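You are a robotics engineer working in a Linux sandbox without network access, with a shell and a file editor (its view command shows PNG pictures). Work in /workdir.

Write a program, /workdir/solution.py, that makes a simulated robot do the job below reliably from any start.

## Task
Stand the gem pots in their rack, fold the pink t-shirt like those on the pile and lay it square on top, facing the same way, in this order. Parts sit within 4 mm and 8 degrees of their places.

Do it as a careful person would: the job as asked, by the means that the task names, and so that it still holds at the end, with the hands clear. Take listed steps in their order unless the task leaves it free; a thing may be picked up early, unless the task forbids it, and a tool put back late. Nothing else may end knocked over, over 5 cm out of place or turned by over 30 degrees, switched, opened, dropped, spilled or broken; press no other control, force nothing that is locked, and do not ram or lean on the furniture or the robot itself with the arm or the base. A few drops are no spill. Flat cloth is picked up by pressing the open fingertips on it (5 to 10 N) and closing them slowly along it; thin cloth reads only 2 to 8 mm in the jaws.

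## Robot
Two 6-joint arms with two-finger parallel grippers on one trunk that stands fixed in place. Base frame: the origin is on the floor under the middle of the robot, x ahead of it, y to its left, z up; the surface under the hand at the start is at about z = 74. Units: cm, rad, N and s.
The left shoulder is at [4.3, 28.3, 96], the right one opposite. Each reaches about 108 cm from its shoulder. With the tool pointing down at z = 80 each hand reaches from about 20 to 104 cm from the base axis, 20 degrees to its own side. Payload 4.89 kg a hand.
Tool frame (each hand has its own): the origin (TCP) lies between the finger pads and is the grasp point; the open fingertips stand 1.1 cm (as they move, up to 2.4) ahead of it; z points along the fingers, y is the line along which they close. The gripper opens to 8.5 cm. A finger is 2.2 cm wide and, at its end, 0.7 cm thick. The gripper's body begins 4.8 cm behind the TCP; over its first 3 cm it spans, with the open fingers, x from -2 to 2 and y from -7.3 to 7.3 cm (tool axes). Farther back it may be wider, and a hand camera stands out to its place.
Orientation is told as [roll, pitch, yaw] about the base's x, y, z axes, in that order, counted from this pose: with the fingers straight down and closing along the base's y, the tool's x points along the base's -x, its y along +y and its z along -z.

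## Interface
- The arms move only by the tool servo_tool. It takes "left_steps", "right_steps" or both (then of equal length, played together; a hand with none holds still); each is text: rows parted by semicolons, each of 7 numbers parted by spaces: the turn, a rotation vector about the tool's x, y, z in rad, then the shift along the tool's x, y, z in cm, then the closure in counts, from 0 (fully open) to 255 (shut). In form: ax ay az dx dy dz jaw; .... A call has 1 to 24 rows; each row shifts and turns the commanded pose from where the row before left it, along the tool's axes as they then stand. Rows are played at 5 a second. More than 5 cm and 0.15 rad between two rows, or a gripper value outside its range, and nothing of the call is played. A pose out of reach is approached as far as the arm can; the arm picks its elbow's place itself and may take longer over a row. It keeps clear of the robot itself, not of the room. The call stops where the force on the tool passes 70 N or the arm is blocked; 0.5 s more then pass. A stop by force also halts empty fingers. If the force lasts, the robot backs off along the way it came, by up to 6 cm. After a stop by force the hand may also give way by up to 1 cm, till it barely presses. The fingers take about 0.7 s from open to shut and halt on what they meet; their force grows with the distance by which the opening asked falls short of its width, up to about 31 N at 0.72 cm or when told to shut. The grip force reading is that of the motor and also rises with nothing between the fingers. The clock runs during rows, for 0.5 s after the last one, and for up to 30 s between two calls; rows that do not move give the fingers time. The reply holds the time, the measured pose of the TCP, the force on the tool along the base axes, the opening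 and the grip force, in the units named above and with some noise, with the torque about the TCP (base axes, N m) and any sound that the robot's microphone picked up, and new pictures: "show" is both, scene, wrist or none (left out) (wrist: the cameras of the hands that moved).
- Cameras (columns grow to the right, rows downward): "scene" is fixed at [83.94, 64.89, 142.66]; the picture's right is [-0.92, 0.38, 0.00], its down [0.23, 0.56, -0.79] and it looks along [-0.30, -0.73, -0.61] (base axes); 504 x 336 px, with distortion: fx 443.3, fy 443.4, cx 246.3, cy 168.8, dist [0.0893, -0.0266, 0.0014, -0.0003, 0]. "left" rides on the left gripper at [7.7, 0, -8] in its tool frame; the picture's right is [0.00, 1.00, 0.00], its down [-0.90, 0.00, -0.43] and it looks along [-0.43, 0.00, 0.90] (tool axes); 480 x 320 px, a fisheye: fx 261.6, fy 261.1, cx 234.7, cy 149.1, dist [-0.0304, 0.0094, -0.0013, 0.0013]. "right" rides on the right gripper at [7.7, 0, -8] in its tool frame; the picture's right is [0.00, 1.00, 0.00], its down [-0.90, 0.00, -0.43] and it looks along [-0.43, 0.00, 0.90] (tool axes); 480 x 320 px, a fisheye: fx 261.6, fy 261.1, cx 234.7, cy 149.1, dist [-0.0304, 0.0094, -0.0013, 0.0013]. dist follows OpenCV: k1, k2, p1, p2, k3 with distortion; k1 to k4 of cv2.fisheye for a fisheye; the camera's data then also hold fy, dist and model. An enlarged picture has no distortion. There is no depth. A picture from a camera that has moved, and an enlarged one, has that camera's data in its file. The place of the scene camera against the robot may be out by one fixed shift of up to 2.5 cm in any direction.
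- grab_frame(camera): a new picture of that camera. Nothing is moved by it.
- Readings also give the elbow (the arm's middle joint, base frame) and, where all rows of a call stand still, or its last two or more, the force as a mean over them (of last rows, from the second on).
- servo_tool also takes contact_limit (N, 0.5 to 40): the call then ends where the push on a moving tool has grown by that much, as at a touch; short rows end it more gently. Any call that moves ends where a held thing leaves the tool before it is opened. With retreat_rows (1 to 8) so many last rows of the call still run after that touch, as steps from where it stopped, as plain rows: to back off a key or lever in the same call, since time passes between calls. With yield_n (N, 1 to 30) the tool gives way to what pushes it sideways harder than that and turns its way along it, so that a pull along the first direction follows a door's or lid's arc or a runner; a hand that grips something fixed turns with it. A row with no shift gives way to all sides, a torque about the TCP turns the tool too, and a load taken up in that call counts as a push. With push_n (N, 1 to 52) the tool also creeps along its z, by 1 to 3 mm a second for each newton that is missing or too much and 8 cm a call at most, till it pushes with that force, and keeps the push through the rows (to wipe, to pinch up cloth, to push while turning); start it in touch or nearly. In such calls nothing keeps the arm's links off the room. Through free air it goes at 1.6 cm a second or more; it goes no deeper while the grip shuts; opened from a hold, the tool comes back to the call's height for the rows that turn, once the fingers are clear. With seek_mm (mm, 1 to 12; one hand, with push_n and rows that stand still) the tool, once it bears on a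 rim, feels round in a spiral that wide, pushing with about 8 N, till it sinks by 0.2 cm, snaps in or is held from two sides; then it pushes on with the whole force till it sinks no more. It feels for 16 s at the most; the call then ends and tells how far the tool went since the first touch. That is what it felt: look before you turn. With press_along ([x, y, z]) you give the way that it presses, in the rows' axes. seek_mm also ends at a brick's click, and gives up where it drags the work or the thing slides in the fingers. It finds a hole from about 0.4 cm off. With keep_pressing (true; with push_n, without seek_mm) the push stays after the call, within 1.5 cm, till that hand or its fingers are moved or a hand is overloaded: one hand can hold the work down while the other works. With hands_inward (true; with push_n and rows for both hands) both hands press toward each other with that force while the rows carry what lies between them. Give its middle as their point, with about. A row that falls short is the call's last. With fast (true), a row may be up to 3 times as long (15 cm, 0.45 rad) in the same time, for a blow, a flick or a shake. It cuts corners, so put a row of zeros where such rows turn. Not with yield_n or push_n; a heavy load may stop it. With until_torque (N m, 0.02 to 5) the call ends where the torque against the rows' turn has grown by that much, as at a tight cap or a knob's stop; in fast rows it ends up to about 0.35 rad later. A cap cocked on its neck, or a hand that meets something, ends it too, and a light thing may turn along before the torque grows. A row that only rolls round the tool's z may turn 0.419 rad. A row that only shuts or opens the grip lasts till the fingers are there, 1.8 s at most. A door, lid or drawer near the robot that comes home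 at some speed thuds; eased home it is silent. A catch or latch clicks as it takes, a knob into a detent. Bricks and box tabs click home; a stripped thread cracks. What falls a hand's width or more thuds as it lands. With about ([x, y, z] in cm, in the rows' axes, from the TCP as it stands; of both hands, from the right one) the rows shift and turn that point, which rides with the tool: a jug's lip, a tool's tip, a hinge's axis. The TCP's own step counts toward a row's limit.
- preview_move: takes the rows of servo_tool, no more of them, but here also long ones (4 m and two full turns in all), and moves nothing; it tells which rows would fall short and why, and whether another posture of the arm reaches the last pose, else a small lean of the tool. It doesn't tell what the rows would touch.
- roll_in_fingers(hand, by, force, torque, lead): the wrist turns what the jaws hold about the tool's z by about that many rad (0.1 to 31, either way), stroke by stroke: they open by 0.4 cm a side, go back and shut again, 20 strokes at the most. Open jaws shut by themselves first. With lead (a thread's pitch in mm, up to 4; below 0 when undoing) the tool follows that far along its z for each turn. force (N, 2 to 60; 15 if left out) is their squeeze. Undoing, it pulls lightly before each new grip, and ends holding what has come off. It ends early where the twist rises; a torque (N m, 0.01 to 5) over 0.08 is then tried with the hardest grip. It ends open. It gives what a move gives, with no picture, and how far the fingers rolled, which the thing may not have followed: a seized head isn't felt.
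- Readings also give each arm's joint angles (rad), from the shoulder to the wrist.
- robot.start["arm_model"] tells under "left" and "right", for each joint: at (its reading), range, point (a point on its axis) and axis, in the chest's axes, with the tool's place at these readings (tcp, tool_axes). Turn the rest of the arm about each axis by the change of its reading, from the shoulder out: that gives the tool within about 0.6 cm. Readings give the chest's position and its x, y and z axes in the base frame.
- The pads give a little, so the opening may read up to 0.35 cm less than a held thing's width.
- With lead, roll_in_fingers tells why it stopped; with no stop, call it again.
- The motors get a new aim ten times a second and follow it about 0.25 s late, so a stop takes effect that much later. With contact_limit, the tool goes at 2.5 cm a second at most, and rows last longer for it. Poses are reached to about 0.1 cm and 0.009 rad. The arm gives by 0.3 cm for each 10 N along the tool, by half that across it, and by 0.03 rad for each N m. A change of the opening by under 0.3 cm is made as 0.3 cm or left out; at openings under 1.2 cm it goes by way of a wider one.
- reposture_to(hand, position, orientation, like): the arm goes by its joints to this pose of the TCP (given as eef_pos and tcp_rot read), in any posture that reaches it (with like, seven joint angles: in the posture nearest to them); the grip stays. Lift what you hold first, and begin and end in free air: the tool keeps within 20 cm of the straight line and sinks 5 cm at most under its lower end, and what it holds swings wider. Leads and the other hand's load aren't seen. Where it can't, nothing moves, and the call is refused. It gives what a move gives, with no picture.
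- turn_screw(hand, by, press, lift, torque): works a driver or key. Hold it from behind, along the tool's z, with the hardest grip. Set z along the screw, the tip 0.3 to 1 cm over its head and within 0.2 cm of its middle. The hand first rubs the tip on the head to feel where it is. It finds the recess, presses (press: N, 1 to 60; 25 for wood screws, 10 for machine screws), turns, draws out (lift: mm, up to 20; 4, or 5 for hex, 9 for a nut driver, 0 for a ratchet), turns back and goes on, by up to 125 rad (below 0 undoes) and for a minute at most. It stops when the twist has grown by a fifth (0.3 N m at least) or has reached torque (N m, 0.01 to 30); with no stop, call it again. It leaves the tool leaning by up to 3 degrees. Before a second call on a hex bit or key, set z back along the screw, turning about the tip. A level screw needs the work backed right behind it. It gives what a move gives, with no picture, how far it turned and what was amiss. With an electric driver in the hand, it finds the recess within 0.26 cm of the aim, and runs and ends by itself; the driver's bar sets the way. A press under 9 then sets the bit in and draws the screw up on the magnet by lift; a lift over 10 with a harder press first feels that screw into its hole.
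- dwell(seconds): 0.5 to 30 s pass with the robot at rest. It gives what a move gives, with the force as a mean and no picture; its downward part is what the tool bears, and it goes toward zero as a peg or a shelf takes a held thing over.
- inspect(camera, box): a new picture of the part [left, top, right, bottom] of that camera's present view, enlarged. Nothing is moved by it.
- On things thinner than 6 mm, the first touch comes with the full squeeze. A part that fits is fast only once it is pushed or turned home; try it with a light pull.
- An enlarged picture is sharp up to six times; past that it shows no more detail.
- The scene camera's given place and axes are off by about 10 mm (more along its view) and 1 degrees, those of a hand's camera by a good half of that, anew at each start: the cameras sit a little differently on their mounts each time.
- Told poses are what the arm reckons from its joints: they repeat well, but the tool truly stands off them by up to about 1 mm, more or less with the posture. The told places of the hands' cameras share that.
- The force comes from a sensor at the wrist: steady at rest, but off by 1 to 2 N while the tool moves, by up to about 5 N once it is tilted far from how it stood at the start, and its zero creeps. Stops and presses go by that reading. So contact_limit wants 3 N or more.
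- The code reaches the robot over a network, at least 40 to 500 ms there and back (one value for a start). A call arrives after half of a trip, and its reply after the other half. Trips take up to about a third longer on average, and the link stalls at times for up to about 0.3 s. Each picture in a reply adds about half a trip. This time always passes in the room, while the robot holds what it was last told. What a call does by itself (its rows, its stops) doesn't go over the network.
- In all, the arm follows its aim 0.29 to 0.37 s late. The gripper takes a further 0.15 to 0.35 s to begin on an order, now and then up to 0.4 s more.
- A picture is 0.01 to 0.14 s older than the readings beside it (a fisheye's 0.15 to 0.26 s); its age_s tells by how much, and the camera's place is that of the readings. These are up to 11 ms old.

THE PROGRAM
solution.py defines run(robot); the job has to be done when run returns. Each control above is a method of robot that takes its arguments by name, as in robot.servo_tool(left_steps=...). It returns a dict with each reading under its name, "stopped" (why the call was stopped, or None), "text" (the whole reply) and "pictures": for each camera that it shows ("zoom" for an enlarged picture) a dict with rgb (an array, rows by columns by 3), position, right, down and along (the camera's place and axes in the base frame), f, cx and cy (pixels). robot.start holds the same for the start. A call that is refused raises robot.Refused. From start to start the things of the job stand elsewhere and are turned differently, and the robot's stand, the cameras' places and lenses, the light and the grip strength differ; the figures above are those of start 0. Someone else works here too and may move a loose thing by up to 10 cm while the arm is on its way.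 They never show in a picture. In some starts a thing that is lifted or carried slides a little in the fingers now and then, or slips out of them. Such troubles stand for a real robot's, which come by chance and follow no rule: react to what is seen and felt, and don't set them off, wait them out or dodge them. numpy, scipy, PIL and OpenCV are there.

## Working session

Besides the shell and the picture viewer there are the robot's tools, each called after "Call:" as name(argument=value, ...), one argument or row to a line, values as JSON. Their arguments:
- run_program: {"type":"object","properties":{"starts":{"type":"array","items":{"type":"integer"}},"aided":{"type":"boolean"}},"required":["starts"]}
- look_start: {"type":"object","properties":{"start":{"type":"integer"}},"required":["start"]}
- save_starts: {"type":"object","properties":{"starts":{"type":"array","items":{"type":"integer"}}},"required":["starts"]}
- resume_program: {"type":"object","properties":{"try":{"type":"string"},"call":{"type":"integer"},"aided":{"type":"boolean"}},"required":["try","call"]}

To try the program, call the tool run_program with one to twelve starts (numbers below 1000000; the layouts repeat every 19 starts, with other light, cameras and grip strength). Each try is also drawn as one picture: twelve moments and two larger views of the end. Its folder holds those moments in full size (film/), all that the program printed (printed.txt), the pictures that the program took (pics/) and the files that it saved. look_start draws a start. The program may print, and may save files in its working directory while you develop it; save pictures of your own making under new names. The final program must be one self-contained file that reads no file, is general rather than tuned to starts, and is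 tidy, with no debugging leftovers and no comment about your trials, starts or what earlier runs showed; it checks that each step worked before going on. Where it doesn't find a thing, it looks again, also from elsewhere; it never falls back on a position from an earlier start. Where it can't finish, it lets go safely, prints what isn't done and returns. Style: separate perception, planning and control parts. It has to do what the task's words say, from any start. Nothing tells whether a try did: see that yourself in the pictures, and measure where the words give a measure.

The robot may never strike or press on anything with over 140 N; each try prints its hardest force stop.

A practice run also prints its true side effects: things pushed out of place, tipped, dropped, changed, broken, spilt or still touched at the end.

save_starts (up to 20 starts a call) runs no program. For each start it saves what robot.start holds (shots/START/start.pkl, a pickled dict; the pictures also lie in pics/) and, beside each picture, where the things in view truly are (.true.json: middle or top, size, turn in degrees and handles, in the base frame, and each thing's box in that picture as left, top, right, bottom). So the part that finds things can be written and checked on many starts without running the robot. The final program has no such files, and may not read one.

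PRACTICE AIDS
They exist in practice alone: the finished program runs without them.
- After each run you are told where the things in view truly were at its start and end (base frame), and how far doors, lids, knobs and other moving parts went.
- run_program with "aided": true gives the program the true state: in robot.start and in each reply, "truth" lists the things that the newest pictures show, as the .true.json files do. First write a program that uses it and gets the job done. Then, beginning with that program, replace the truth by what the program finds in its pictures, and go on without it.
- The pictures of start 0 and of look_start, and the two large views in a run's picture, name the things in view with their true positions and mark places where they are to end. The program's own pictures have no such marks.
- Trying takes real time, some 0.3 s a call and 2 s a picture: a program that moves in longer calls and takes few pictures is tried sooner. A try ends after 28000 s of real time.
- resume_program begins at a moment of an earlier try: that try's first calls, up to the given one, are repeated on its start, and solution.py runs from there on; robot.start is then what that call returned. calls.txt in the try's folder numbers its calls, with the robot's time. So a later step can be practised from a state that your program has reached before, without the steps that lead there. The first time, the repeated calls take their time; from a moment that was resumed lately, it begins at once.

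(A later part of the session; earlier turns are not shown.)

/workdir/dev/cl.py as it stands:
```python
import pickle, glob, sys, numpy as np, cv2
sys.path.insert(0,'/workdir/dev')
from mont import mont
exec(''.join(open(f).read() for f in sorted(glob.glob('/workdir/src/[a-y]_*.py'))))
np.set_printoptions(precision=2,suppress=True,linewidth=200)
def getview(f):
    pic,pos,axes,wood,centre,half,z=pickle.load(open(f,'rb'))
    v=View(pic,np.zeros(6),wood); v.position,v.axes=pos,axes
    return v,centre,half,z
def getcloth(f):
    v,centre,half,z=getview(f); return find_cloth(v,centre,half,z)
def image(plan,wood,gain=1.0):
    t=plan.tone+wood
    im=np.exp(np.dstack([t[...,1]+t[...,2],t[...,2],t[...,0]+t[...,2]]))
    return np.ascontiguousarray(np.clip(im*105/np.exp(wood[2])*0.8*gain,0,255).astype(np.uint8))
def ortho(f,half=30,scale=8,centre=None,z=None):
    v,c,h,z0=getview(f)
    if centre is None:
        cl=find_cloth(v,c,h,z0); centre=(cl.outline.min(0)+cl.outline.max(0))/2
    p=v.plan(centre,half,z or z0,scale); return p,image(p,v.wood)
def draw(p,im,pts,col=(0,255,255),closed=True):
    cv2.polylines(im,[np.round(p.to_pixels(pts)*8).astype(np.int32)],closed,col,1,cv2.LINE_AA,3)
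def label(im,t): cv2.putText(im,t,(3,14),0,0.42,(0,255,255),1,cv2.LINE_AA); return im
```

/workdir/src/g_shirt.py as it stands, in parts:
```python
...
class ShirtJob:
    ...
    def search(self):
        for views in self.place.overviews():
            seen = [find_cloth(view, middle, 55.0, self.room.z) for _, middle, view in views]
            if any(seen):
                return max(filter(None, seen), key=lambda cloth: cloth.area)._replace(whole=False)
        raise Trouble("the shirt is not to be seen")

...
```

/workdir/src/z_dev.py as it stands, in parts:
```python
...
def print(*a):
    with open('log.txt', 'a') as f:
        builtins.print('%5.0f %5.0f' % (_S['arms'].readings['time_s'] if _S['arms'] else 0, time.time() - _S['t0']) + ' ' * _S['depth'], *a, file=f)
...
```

```bash
cd /workdir; cat src/f_pots.py; cat src/c_cloth.py
```

```text
# -------------------------------------------------------------------------------- job

SAFE_HEIGHT = 11.0              # of the fingertips over the table, between actions
LID_GRIP = 0.7                  # of the TCP over the middle of a lid


class Workplace:
    """The robot and what it knows of the table."""

    def __init__(self, robot):
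        self.arms = Arms(robot)
        self.eyes = Eyes(self.arms)
        self.room = Room(NOMINAL_TABLE, None, None, None, None, None)

    def on_table(self, xy, height=0.0):
        return at_height(xy, self.room.z + height)

    def nearer_hand(self, xy):
        return min(HANDS, key=lambda hand: distance_from_base(hand, xy))

    def overviews(self):
        """Wide views of the table, as (hand, middle, view); later ones look from elsewhere."""
        for ahead, aside in ((0.0, 0.0), (16.0, -10.0), (-12.0, 12.0)):
            middles = {hand: np.array([62.0 + ahead, 3.0 + SIDE[hand] * (25.0 + aside)]) for hand in HANDS}
            self.arms.arrive([{hand: looking(hand, self.on_table(middles[hand] - (4.0, 0.0)), 56.0, FULL_OPENING)
                               for hand in HANDS}], tolerance=5.0)
            yield [(hand, middles[hand], self.eyes.view(hand, self.on_table(middles[hand]), 45.0))
                   for hand in HANDS]

    def lids_in(self, views):
        """The places of the lids in several views, each once."""
        places = []
        for _, middle, view in views:
            for lid in find_lids(view, middle, 48.0, self.room.z + LID_MIDDLE):
                if all(length(lid.xy - place) > 3.5 for place in places):
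                    places.append(lid.xy)
        return places

    def survey(self):
        """Find the table's edges, the rack and the pile; gives the pots' places."""
        pots, found = [], dict(near=None, far=None, left=None, rack=None, pile=None)
        for number, views in enumerate(self.overviews()):
            if number == 0:
                for hand, middle, view in views:
                    self.eyes.woods[hand] = wood_tone(view.plan(middle * (1.0, 0.6), 22.0, self.room.z, 2))
                views = [(hand, middle, self.eyes.develop(hand, view.picture)) for hand, middle, view in views]
            pots = max(pots, self.lids_in(views), key=len)
            for hand, middle, view in views:
                seen = dict(zip(found, find_table(view.plan(middle, 55.0, self.room.z, 2)))) if hand == "left" else {}
                seen["rack"] = find_rack(view, middle, 40.0, self.room.z + RACK_HEIGHT)
                seen["pile"] = find_pile(view, middle, 45.0, self.room.z + PILE_HEIGHT)
                found.update({name: thing for name, thing in seen.items() if thing is not None})
            if len(pots) >= len(WELLS) and all(thing is not None for thing in found.values()):
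                break
        missing = [name for name, thing in found.items() if thing is None] + ([] if pots else ["pots"])
        if missing:
            raise Trouble("could not find: " + ", ".join(missing))
        self.room = self.room._replace(**found)
        return pots

    def calibrate(self, pots):
        """Learn the cameras' mounting errors by viewing the lids from several sides."""
        middle, sightings = self.on_table(np.median(pots, axis=0), LID_MIDDLE), []
        lids = np.array([self.on_table(pot, LID_MIDDLE + WELL_FLOOR * (
            box_distance(self.room.rack, RACK_HALF, pot) < 0.0)) for pot in pots])
        for hand in HANDS:
            for yaw, height, lean in ((0.0, 44.0, -0.25), (1.3, 26.0, -0.1), (-1.3, 26.0, -0.4)):
                view = self.eyes.look(hand, middle, 16.0, height, yaw=yaw, lean=lean)
                for lid in find_lids(view, middle[:2], 25.0, middle[2], free=True):
                    gaps = length(lids[:, :2] - lid.xy)
                    if lid.round and gaps.min() < 3.0:
                        sightings.append((hand, view, gaps.argmin(), view.local(at_height(lid.xy, lid.z))))
        self.eyes.mounts, lids = calibrate(sightings, lids)
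        return list(lids[:, :2])

    def let_go(self):
        """Put down whatever the hands hold where they are, and lift them clear."""
        arms = self.arms
        for hand in HANDS:
            if arms.aims[hand].opening == 0.0 and arms.opening(hand) > 2.0:
                drop = arms.tip(hand)[2] - self.room.z - 1.0
                arms.play([arms.offset([hand], -UP * drop)], pace=1.0, contact_limit=5.0)
        arms.play([arms.offset(HANDS, opening=5.5)], rest=2)
        arms.rise(self.room.z + SAFE_HEIGHT)

    def withdraw(self):
        self.let_go()
        self.arms.play([PARKED], rest=2)


class PotJob:
    """Stands the pots in the rack."""

    def __init__(self, place, pots):
        self.place, self.arms, self.eyes = place, place.arms, place.eyes
        self.loose, self.seated, self.spots = list(pots), [], list(pots)

    def run(self):
        for _ in range(10):
            try:
                empty = self.inspect_rack()
                if not empty:
                    return
                self.move_pot(empty)
            except Trouble as trouble:
                print("Pots:", trouble)
                self.place.let_go()
                self.loose = []
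        if self.inspect_rack():
            raise Trouble("not all pots stand in the rack")

    def locate_rack(self, hand):
        """Look at the rack, from higher up if it has gone; gives the view."""
        place, top = self.place, self.place.room.z + RACK_HEIGHT
        for radius, height, yaw in ((12.0, 23.0, 0.0), (24.0, 36.0, 0.0), (12.0, 23.0, 0.6),
                                    (32.0, 46.0, -0.6), (12.0, 23.0, 0.0)):
            origin = place.room.rack.origin
            view = self.eyes.look(hand, at_height(origin, top), radius, height, yaw=yaw)
            if self.update_rack(find_rack(view, origin, radius, top)) and radius < 20.0:
                return view
        raise Trouble("the rack is not to be seen")

    def update_rack(self, rack):
        """Take in a new sighting of the rack, keeping the order of its wells."""
        if rack is not None:
            before = self.place.room.rack.angle
            rack = rack._replace(angle=before + wrap(2 * (rack.angle - before)) / 2)
            self.place.room = self.place.room._replace(rack=rack)
        return rack is not None

    def inspect_rack(self):
        """The numbers of the wells with no pot standing in them."""
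        view = self.locate_rack(self.place.nearer_hand(self.place.room.rack.origin))
        room = self.place.room
        wells, z = wells_of(room.rack), room.z + WELL_FLOOR + LID_MIDDLE
        lids = find_lids(view, room.rack.origin, 15.0, z, free=True)
        self.seated = [lid.xy for lid in lids
                       if lid.round and length(wells - lid.xy).min() < 0.45 and lid.z < z + 0.4]
        astray = [lid.xy for lid in lids if box_distance(room.rack, RACK_HALF, lid.xy) < 1.0]
        self.loose = self.unseated(astray) + self.unseated(self.loose, astray)
        return [number for number, well in enumerate(wells)
                if all(length(well - pot) > 1.0 for pot in self.seated)]

    def unseated(self, pots, known=()):
        return [pot for pot in pots if all(length(pot - other) > 2.5 for other in [*self.seated, *known])]

    def move_pot(self, empty):
        if not self.loose:
            for views in self.place.overviews():
                self.loose = self.unseated(self.place.lids_in(views))
                if self.loose:
                    break
            else:
                raise Trouble("no loose pot is to be seen")
        pot = self.loose.pop(0)
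        wells = wells_of(self.place.room.rack)
        free = [number for number in empty if all(length(wells[number] - other) > 4.2 for other in self.loose)]
        number = min(free or empty, key=lambda number: length(wells[number] - pot))
        self.insert(number, *self.pick(pot, wells[number]))

    def sight_pot(self, view, pot, radius):
        """The lid of the loose pot nearest to where one was, or None."""
        lids = find_lids(view, pot, radius, self.place.room.z + LID_MIDDLE, free=True)
        lids = [lid for lid in lids if lid.round and self.unseated([lid.xy], self.loose)]
        return min(lids, key=lambda lid: length(lid.xy - pot), default=None)

    def pick(self, pot, well):
        """Take a pot by its lid, following it if it has been moved."""
        arms, place = self.arms, self.place
        for _ in range(7):
            hand, lean, yaw, well_yaw = plan_pot(place.room, pot, well, self.loose + self.seated)
            axes = fingers_down(yaw, lean)
            arms.arrive(arms.make_way(hand) + [{hand: Pose(place.on_table(pot, 12.0), axes, 7.0)}])
            view = self.eyes.view(hand, place.on_table(pot, LID_MIDDLE), 5.0)
            lid = self.sight_pot(view, pot, 7.0)
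            if lid is not None and length(lid.xy - pot) < 1.5:
                grip = at_height(lid.xy, max(lid.z, place.room.z + LID_MIDDLE) + LID_GRIP)
                arms.arrive([{hand: Pose(grip + UP * 3.0, axes, 7.0)}], tolerance=0.2)
                arms.move([{hand: Pose(grip, axes, 7.0)}], pace=1.0, contact_limit=6.0)
                arms.move([arms.offset([hand], opening=0.0)], rest=1)
                self.check_grip(hand)
                arms.move([arms.offset([hand], UP * 6.0)], pace=2.5)
                self.check_grip(hand)
                return hand, well_yaw, lean
            if lid is None:
                view = self.eyes.look(hand, place.on_table(pot), 18.0, 36.0)
                lid = self.sight_pot(view, pot, 20.0)
            pot = self.stand_up(hand, view, pot) if lid is None else lid.xy
        raise Trouble("a pot could not be picked up")

    def stand_up(self, hand, view, pot):
        """Set a pot that has fallen over on its base, where one stood at first; gives that spot."""
        arms, place = self.arms, self.place
        lids = self.unseated([lid.xy for lid in find_lids(view, pot, 20.0, place.room.z + POT_MIDDLE)], self.loose)
        pot = min(lids, key=lambda lid: length(lid - pot), default=pot)
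        middle = place.on_table(pot, POT_MIDDLE)
        fallen = find_fallen_pot(self.eyes.look(hand, middle, 8.0, 26.0), pot, middle[2])
        if fallen is None:
            raise Trouble("a pot is no longer where it was")
        spot = max(self.spots, key=lambda spot: min([free_space(place.room, spot)]
                                                    + [length(spot - other) - 3.0 for other in self.loose]))
        for hand, *poses in plan_righting(place.room, *fallen, spot):
            grip, rest = ([{hand: pose._replace(position=pose.position + UP * height, opening=opening)}
                           for height in (9.0, 4.0, 0.0)] for pose, opening in zip(poses, (7.0, 0.0)))
            if arms.can(grip + rest):
                break
        else:
            raise Trouble("a fallen pot is out of reach")
        arms.arrive(arms.make_way(hand) + grip[:1])
        arms.play(grip[1:], pace=1.0, contact_limit=6.0)
        arms.move([arms.offset([hand], opening=0.0)], rest=1)
        self.check_grip(hand)
        arms.arrive([arms.offset([hand], UP * 7.0)] + rest[:2], pace=3.0)
        arms.play(rest[2:], pace=0.4, contact_limit=3.5)
        arms.move([arms.offset([hand], opening=6.0)], rest=2)
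        arms.move([arms.offset([hand], UP * 9.0)], pace=2.5)
        return spot

    def check_grip(self, hand):
        if abs(self.arms.opening(hand) - 2 * LID_RADIUS) > 0.8:
            raise Trouble("no pot is between the fingers")

    def aim_at_well(self, number, hand, yaw, lean):
        """Where the TCP is once the held pot stands in a well; one camera pose shows both."""
        arms, z = self.arms, self.place.room.z
        for _ in range(3):
            before = self.place.room.rack
            well = wells_of(before)[number]
            over = at_height(well + peering(lean) * heading(yaw), z + 12.0)
            arms.arrive([{hand: Pose(over, fingers_down(yaw, lean), 0.0)}], pace=3.5)
            self.check_grip(hand)
            view = self.eyes.view(hand, at_height((well + before.origin) / 2, z + RACK_HEIGHT), 12.0)
            rack = fit_rack(view, before, z + RACK_HEIGHT)
            if rack is not None and length(rack.origin - before.origin) < 1.0:
                self.update_rack(rack)
                break
            self.locate_rack(hand)
        tcp = arms.pose(hand).position
        held = tcp - UP * LID_GRIP
        lid = fit_lid(self.eyes.view(hand, held, 3.0), held[:2], held[2], free=True)
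        if lid is not None and lid.round and length(at_height(lid.xy, lid.z) - held) < 2.0:
            held = at_height(lid.xy, lid.z)
        return at_height(wells_of(self.place.room.rack)[number], z + WELL_FLOOR + LID_MIDDLE) + tcp - held

    def insert(self, number, hand, yaw, lean):
        """Lower the held pot into a well, trying round about if it meets the rim."""
        arms, axes = self.arms, fingers_down(yaw, lean)
        home = self.aim_at_well(number, hand, yaw, lean)
        depth = RACK_HEIGHT - WELL_FLOOR
        arms.arrive([{hand: Pose(home + UP * 5.5, axes, 0.0)}])
        ring = [radius * heading(angle) for radius in (0.25, 0.5) for angle in np.arange(6) * 2.1 + np.arange(6) // 3]
        for aside in [np.zeros(2)] + ring:
            aim = home + at_height(aside, 0.0)
            arms.arrive([{hand: Pose(aim + UP * (depth + 0.6), axes, 0.0)}], tolerance=0.07, pace=2.0)
            self.check_grip(hand)
            arms.play([{hand: Pose(aim - UP * 0.6, axes, 0.0)}], pace=0.25, contact_limit=3.5)
            if arms.pose(hand).position[2] < home[2] + depth / 2:
                break
            arms.move([arms.offset([hand], UP * 0.6)])
        arms.move([arms.offset([hand], opening=5.2)], rest=1)
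        arms.move([arms.offset([hand], UP * 8.0)], pace=2.5)


Cloth = namedtuple("Cloth", "plan mask outline area middle whole")
Tip = namedtuple("Tip", "xy inward bulk")


def find_cloth(view, centre, half, z):
    """The pink shirt's silhouette on the plane at height z."""
    plan = view.plan(centre, half, z, 5)
    outlines = plan.outlines(morph(plan.pink(), cv2.MORPH_CLOSE, 3), 110.0)
    if not outlines:
        return None
    mask = plan.fill(outlines[0])
    rim = morph(mask, cv2.MORPH_DILATE, 0.8 * plan.scale) & ~mask
    whole = (rim & ~plan.seen).sum() < 1.5 * plan.scale ** 2
    return Cloth(plan, mask, along_outline(outlines[0], 0.3), *area_and_middle(outlines[0]), whole)


def tip_at(cloth, xy):
    """A point of the outline, with the direction into the cloth and the area of cloth near it."""
    offsets = cloth.plan.grid[cloth.mask] - xy
    return Tip(xy, unit(offsets[length(offsets) < 5.0].mean(axis=0)),
               np.sum(length(offsets) < 8.0) / cloth.plan.scale ** 2)


def find_tips(cloth):
    """The corners that stick out of the silhouette, those farthest from its middle first."""
    points, reach = cloth.outline, 13
    before, after = np.roll(points, reach, axis=0) - points, np.roll(points, -reach, axis=0) - points
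    sharpness = np.sum(before * after, axis=1) / (length(before) * length(after) + 1e-9)
    on_hull = cKDTree(along_outline(hull(points), 0.3)).query(points)[0] < 0.4
    corners = []
    for index in np.argsort(-sharpness):
        if corners and sharpness[index] < -0.65:
            break
        if on_hull[index] and all(length(points[index] - corner) > 5.0 for corner in corners):
            corners.append(points[index])
    corners.sort(key=lambda corner: -length(corner - cloth.middle))
    return [tip_at(cloth, corner) for corner in corners]


def find_hem(cloth):
    """The shirt's frame as told by a hem that lies straight, and the misfit of that hem."""
    depth, best = 12.0, (None, np.inf)
    for angle in np.arange(-np.pi, np.pi, np.pi / 120):
        local = Frame(0.0, 0.0, angle).into(cloth.outline)
        end = np.percentile(local[:, 0], 93)
        band = local[local[:, 0] > end - depth]
        middle = np.mean(np.percentile(band[:, 1], [10, 90]))
        frame = Frame(*Frame(0.0, 0.0, angle).out((end - SHIRT_LENGTH, middle)), angle)
        gaps = box_distance(Frame(end - 50.0, middle, 0.0), (50.0, HALF_BODY), band)
        misfit = np.sqrt(np.mean(gaps ** 2))
        if misfit < best[1]:
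            best = (frame, misfit)
    return best


def fit_shirt(cloth, guess):
    """Lay the flat shirt's outline on the silhouette; gives its frame and each point's gap."""
    pattern, tree = along_outline(SHIRT_OUTLINE, 0.7), cKDTree(cloth.outline)
    firm = (np.abs(pattern[:, 1]) < HALF_BODY + 0.5) & (pattern[:, 0] < SHIRT_LENGTH - 0.1)

    def misfit(values):
        return tree.query(Frame(*values).out(pattern[firm]))[0]

    frame = Frame(*least_squares(misfit, guess, loss="cauchy", f_scale=0.6, x_scale=[1, 1, 0.05]).x)
    return frame, pattern, tree.query(frame.out(pattern))[0]


def lies_flat(cloth, guess):
    """The shirt's frame if its body lies spread, else None; the sleeves may be rumpled."""
    def on_sleeve(points):
        return (np.abs(points[:, 1]) > HALF_BODY - 4.5) & (points[:, 0] < ARMPIT[0] + 6.0)

    frame, pattern, gaps = fit_shirt(cloth, guess)
    allowed = np.where(pattern[:, 0] > SHIRT_LENGTH - 3.0, 3.2, 1.8)
    local = frame.into(cloth.outline)
    strays = cKDTree(pattern).query(local)[0]
    fits = np.all((gaps < allowed) | on_sleeve(pattern)) and np.all(strays < np.where(on_sleeve(local), 5.0, 3.5))
    return frame if fits else None


def find_print(cloth):
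    """The points of the pale print that show on the cloth; only the front has one."""
    inner = morph(cloth.mask, cv2.MORPH_ERODE, cloth.plan.scale)
    cloth_red = np.median(cloth.plan.red[cloth.mask])
    return cloth.plan.grid[inner & (cloth.plan.red < cloth_red - 0.13)]


def is_face_up(cloth):
    return len(find_print(cloth)) > 2.0 * cloth.plan.scale ** 2


def flank(cloth, frame, side, first, last):
    """The points of one side's edge between two stations, as (u, distance from the middle)."""
    local = frame.into(cloth.outline) * (1.0, side)
    stations = np.arange(first, last, 1.0)
    slices = [local[np.abs(local[:, 0] - u) < 0.5] for u in stations]
    return np.array([points[points[:, 1].argmax()] for points in slices if len(points)])


def end_points(outline, packet, end):
    """The outermost points at one end of a packet, a finger's width in from its left and right."""
    local = packet.frame.into(outline) * (end, 1.0)
    near = local[(local[:, 0] > packet.half[0] - 10.0) & (local[:, 0] < packet.half[0] - 4.0)]
    points = []
    for side in (1.0, -1.0):
        across = np.median(near[side * near[:, 1] > 0, 1]) - side * 2.3
        points.append((end * local[np.abs(local[:, 1] - across) < HALF_FINGER, 0].max(), across))
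    return packet.frame.out(points)


def misplacement(packet, pile):
    """How far a packet's corners would move if it were set square on the pile."""
    corners = box_corners(pile.half)
    return length(packet.frame.out(corners) - pile.frame.out(corners)).max()


def flaw_of(cloth, packet, pile):
    """What is wrong with the folded shirt on the pile, or None."""
    local = pile.frame.into(cloth.outline)
    if np.abs(np.array([local.max(axis=0), -local.min(axis=0)]) - pile.half).max() > 2.5:
        return "does not lie within its edges"
    if np.abs(packet.half - pile.half).max() > 1.45:
        return "is not of the others' size"
    if cloth.area < 0.8 * 4 * np.prod(packet.half):
        return "is not square"
    if not is_face_up(cloth):
        return "is not face up"
    low, high = np.percentile(packet.frame.into(find_print(cloth)), [2.0, 98.0], axis=0)
    if np.any(high - low < 0.8 * PRINT_SIZE) or abs(high[1] + low[1]) / 2 > 2.5:
        return "does not show its front smooth and in the middle"
    return None
```

```bash
cd /workdir; grep -H "TEXT.*short" runs/0[23]*/log.txt | cut -c1-230 | awk -F: '{c[$1]++; if (c[$1]<=2) print}' | head -40; echo; grep -H "cannot" runs/03[2-6]*/log.txt | cut -c1-150 | head -20; echo; grep -H STATE runs/0*/log.txt | python3 -c "
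import sys,re
seen={}
for l in sys.stdin:
    s=int(re.search(r'start(\d+)',l).group(1)); st=eval(l[l.index('STATE')+6:]); r=st['room']
    seen[s]=r
for s in sorted(seen,key=lambda s:(s%19,s)):
    r=seen[s]; print(s%19,s,'near %.1f far %.1f left %.1f'%tuple(r[1:4]),'rack %.0f %.0f'%tuple(r[4][:2]),'pile %.1f %.1f %.2f'%tuple(r[5]))
"
```

```text
runs/025_start2/log.txt:  415   398 TEXT ['left hand out of reach, approached as far as the arm can: row 3 (row 3: joint 3 at its end (1 is at the shoulder); short by 0.8 cm and 0.0 rad)']
runs/025_start2/log.txt:  416   407 TEXT ['left hand out of reach, approached as far as the arm can: row 1 (row 1: joint 3 at its end (1 is at the shoulder); short by 1.0 cm and 0.0 rad)']
runs/035_start27/log.txt:  294   367 TEXT ['right hand out of reach, approached as far as the arm can: row 15 (row 15: joint 3 at its end (1 is at the shoulder); short by 3.9 cm and 0.0 rad)']
runs/035_start27/log.txt:  295   368 TEXT ['right hand out of reach, approached as far as the arm can: row 2 (row 2: joint 3 at its end (1 is at the shoulder); short by 1.0 cm and 0.0 rad)']
runs/036_start48/log.txt:  286  1498 TEXT ['left hand out of reach, approached as far as the arm can: row 1 (row 1: the arm would meet the other arm; short by 4.4 cm and 0.017 rad)']
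runs/036_start48/log.txt:  287  1499 TEXT ['left hand out of reach, approached as far as the arm can: row 1 (row 1: the arm would meet the other arm; short by 4.4 cm and 0.017 rad)']
runs/036_start49/log.txt:  358  1921  TEXT ["left hand out of reach, approached as far as the arm can: row 8 (row 8: the arm would meet the robot's body; short by 0.1 cm and 0.052 rad)"]
runs/036_start54/log.txt:  388  2265  TEXT ['left hand out of reach, approached as far as the arm can: row 3 (row 3: the arm would meet the other arm; short by 2.6 cm and 0.0 rad)']

runs/032_start19/log.txt:  268   853   cannot {l:P[80.09 27.63 76.4 ] r:P[49.71 35.09 76.4 ]}
runs/032_start19/log.txt:  268   854   cannot {l:P[80.09 27.63 76.4 ] r:P[48.88 35.06 76.25]}
runs/032_start19/log.txt:  268   855   cannot {l:P[79.27 27.6  76.25] r:P[49.71 35.09 76.4 ]}
runs/032_start19/log.txt:  268   855   cannot {l:P[49.71 35.09 76.4 ] r:P[78.91 27.21 76.05]}
runs/032_start19/log.txt:  268   856   cannot {l:P[49.71 35.09 76.4 ] r:P[78.91 27.21 76.05]}
runs/032_start19/log.txt:  334  1176   cannot {l:P[42.02 19.85 76.4 ] r:P[42.82  5.82 76.4 ]}
runs/032_start19/log.txt:  334  1177   cannot {l:P[42.02 19.85 76.4 ] r:P[42.87  4.99 76.25]}
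runs/032_start19/log.txt:  641  2953   cannot {l:P[46.59  3.64 76.4 ] r:P[47.71 29.21 76.4 ]}
runs/032_start19/log.txt:  641  2955   cannot {l:P[46.52  2.82 76.25] r:P[47.71 29.21 76.4 ]}
runs/032_start19/log.txt:  641  2956   cannot {l:P[46.59  3.64 76.4 ] r:P[47.71 29.21 76.4 ]}
runs/032_start19/log.txt:  641  2959   cannot {l:P[46.59  3.64 76.4 ] r:P[47.71 29.21 76.4 ]}
runs/032_start19/log.txt:  641  2961   cannot {l:P[46.59  3.64 76.4 ] r:P[47.52 30.01 76.25]}
runs/032_start19/log.txt:  641  2962   cannot {l:P[46.59  3.64 76.4 ] r:P[47.64 28.39 76.25]}
runs/032_start19/log.txt:  641  2962   cannot {l:P[46.52  2.82 76.25] r:P[47.71 29.21 76.4 ]}
runs/032_start19/log.txt:  641  2965   cannot {l:P[46.65  4.46 76.25] r:P[47.71 29.21 76.4 ]}
runs/032_start19/log.txt:  641  2966   cannot {l:P[46.59  3.64 76.4 ] r:P[47.71 29.21 76.4 ]}
runs/032_start19/log.txt:  641  2969   cannot {l:P[46.52  2.82 76.25] r:P[47.52 30.01 76.25]}
runs/032_start19/log.txt:  641  2970   cannot {l:P[46.52  2.82 76.25] r:P[47.64 28.39 76.25]}
runs/032_start19/log.txt:  641  2971   cannot {l:P[46.59  3.64 76.4 ] r:P[47.52 30.01 76.25]}
runs/032_start19/log.txt:  641  2972   cannot {l:P[46.59  3.64 76.4 ] r:P[47.64 28.39 76.25]}

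0 19 near 30.2 far 98.8 left 53.2 rack 83 -13 pile 45.3 -32.0 0.08
1 20 near 28.8 far 99.2 left 59.8 rack 71 -20 pile 45.6 -26.8 0.02
2 40 near 34.8 far 104.2 left 62.8 rack 85 -14 pile 51.8 -20.8 0.13
3 22 near 40.2 far 109.8 left 48.8 rack 92 -31 pile 57.0 -36.1 0.04
3 41 near 39.2 far 109.2 left 49.2 rack 92 -31 pile 57.3 -35.6 0.04
4 23 near 25.8 far 94.2 left 63.8 rack 80 -18 pile 40.5 -22.5 0.06
5 43 near 39.2 far 109.2 left 53.8 rack 86 -13 pile 54.1 -27.0 -0.06
6 44 near 25.8 far 94.8 left 59.2 rack 77 -12 pile 42.1 -24.0 -0.15
7 26 near 34.8 far 104.8 left 49.8 rack 89 -17 pile 51.2 -35.6 0.02
8 46 near 39.2 far 108.8 left 64.2 rack 84 -15 pile 56.4 -22.9 0.12
9 28 near 32.8 far 103.2 left 70.2 rack 81 -5 pile 51.1 -16.2 0.03
10 48 near 30.2 far 99.8 left 53.2 rack 78 -27 pile 46.7 -33.7 0.14
11 30 near 34.8 far 105.2 left 69.2 rack 76 9 pile 50.9 -14.1 0.02
11 49 near 34.2 far 104.2 left 69.8 rack 76 9 pile 50.4 -13.0 0.02
12 31 near 39.8 far 110.8 left 54.8 rack 92 -13 pile 60.5 -31.5 -0.09
13 32 near 24.8 far 95.2 left 58.8 rack 69 -12 pile 38.9 -26.7 -0.01
14 52 near 39.8 far 108.2 left 53.2 rack 82 -6 pile 58.4 -31.7 0.15
15 34 near 26.2 far 94.2 left 58.8 rack 68 -31 pile 42.2 -26.8 -0.14
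15 53 near 24.2 far 92.2 left 59.2 rack 68 -31 pile 40.8 -26.7 -0.15
16 35 near 75.8 far 77.2 left 44.2 rack 76 -21 pile 45.2 -42.8 -0.05
16 54 near 29.8 far 99.2 left 44.8 rack 76 -21 pile 46.1 -42.1 -0.05
17 55 near 39.2 far 109.2 left 59.8 rack 85 -7 pile 54.2 -27.1 -0.05
18 56 near 34.2 far 104.2 left 59.2 rack 88 -21 pile 56.6 -26.8 -0.05
```

```bash
cd /workdir; python3 dev/stages.py 036 40 41 43 44 46 49 && cp view/m.png view/m1.png; python3 dev/stages.py 036 52 53 55 56 && cp view/m.png view/m2.png; cat dev/stages.py
```

```text
import sys,re
exec(open('/workdir/dev/cl.py').read())
def kinds(d):
    out=[]
    for f in sorted(glob.glob(d+'/c*.pkl')):
        z=pickle.load(open(f,'rb'))[6]; out.append((f,round(z-74,1)))
    return out
def tile(f,half,scale,lab,centre=None):
    try: p,im=ortho(f,half,scale,centre)
    except Exception: p,im=ortho(f,half,scale,getview(f)[1])
    return label(im,lab+' '+f[-7:-4])
if __name__=='__main__':
    cols=[]
    for s in sys.argv[2:]:
        d=f'/workdir/runs/{sys.argv[1]}_start{s}'; K=kinds(d)
        i=[k for k,(f,z) in enumerate(K) if z==1.5]
        if not i: continue
        i=i[0]; j=[k for k,(f,z) in enumerate(K) if z>4 and k>i]
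        strip=tile(K[i-1][0],25,8,s)[:,200-112:200+112]; label(np.ascontiguousarray(strip),s)
        col=[label(np.ascontiguousarray(strip),s),tile(K[i][0],14,8,s)]
        for k in ([j[0],j[min(2,len(j)-1)]] if j else []): col.append(tile(K[k][0],14,8,s))
        while len(col)<4: col.append(np.zeros((224,224,3),np.uint8))
        cols.append(np.vstack(col))
    cv2.imwrite('/workdir/view/m.png',np.hstack(cols))
```

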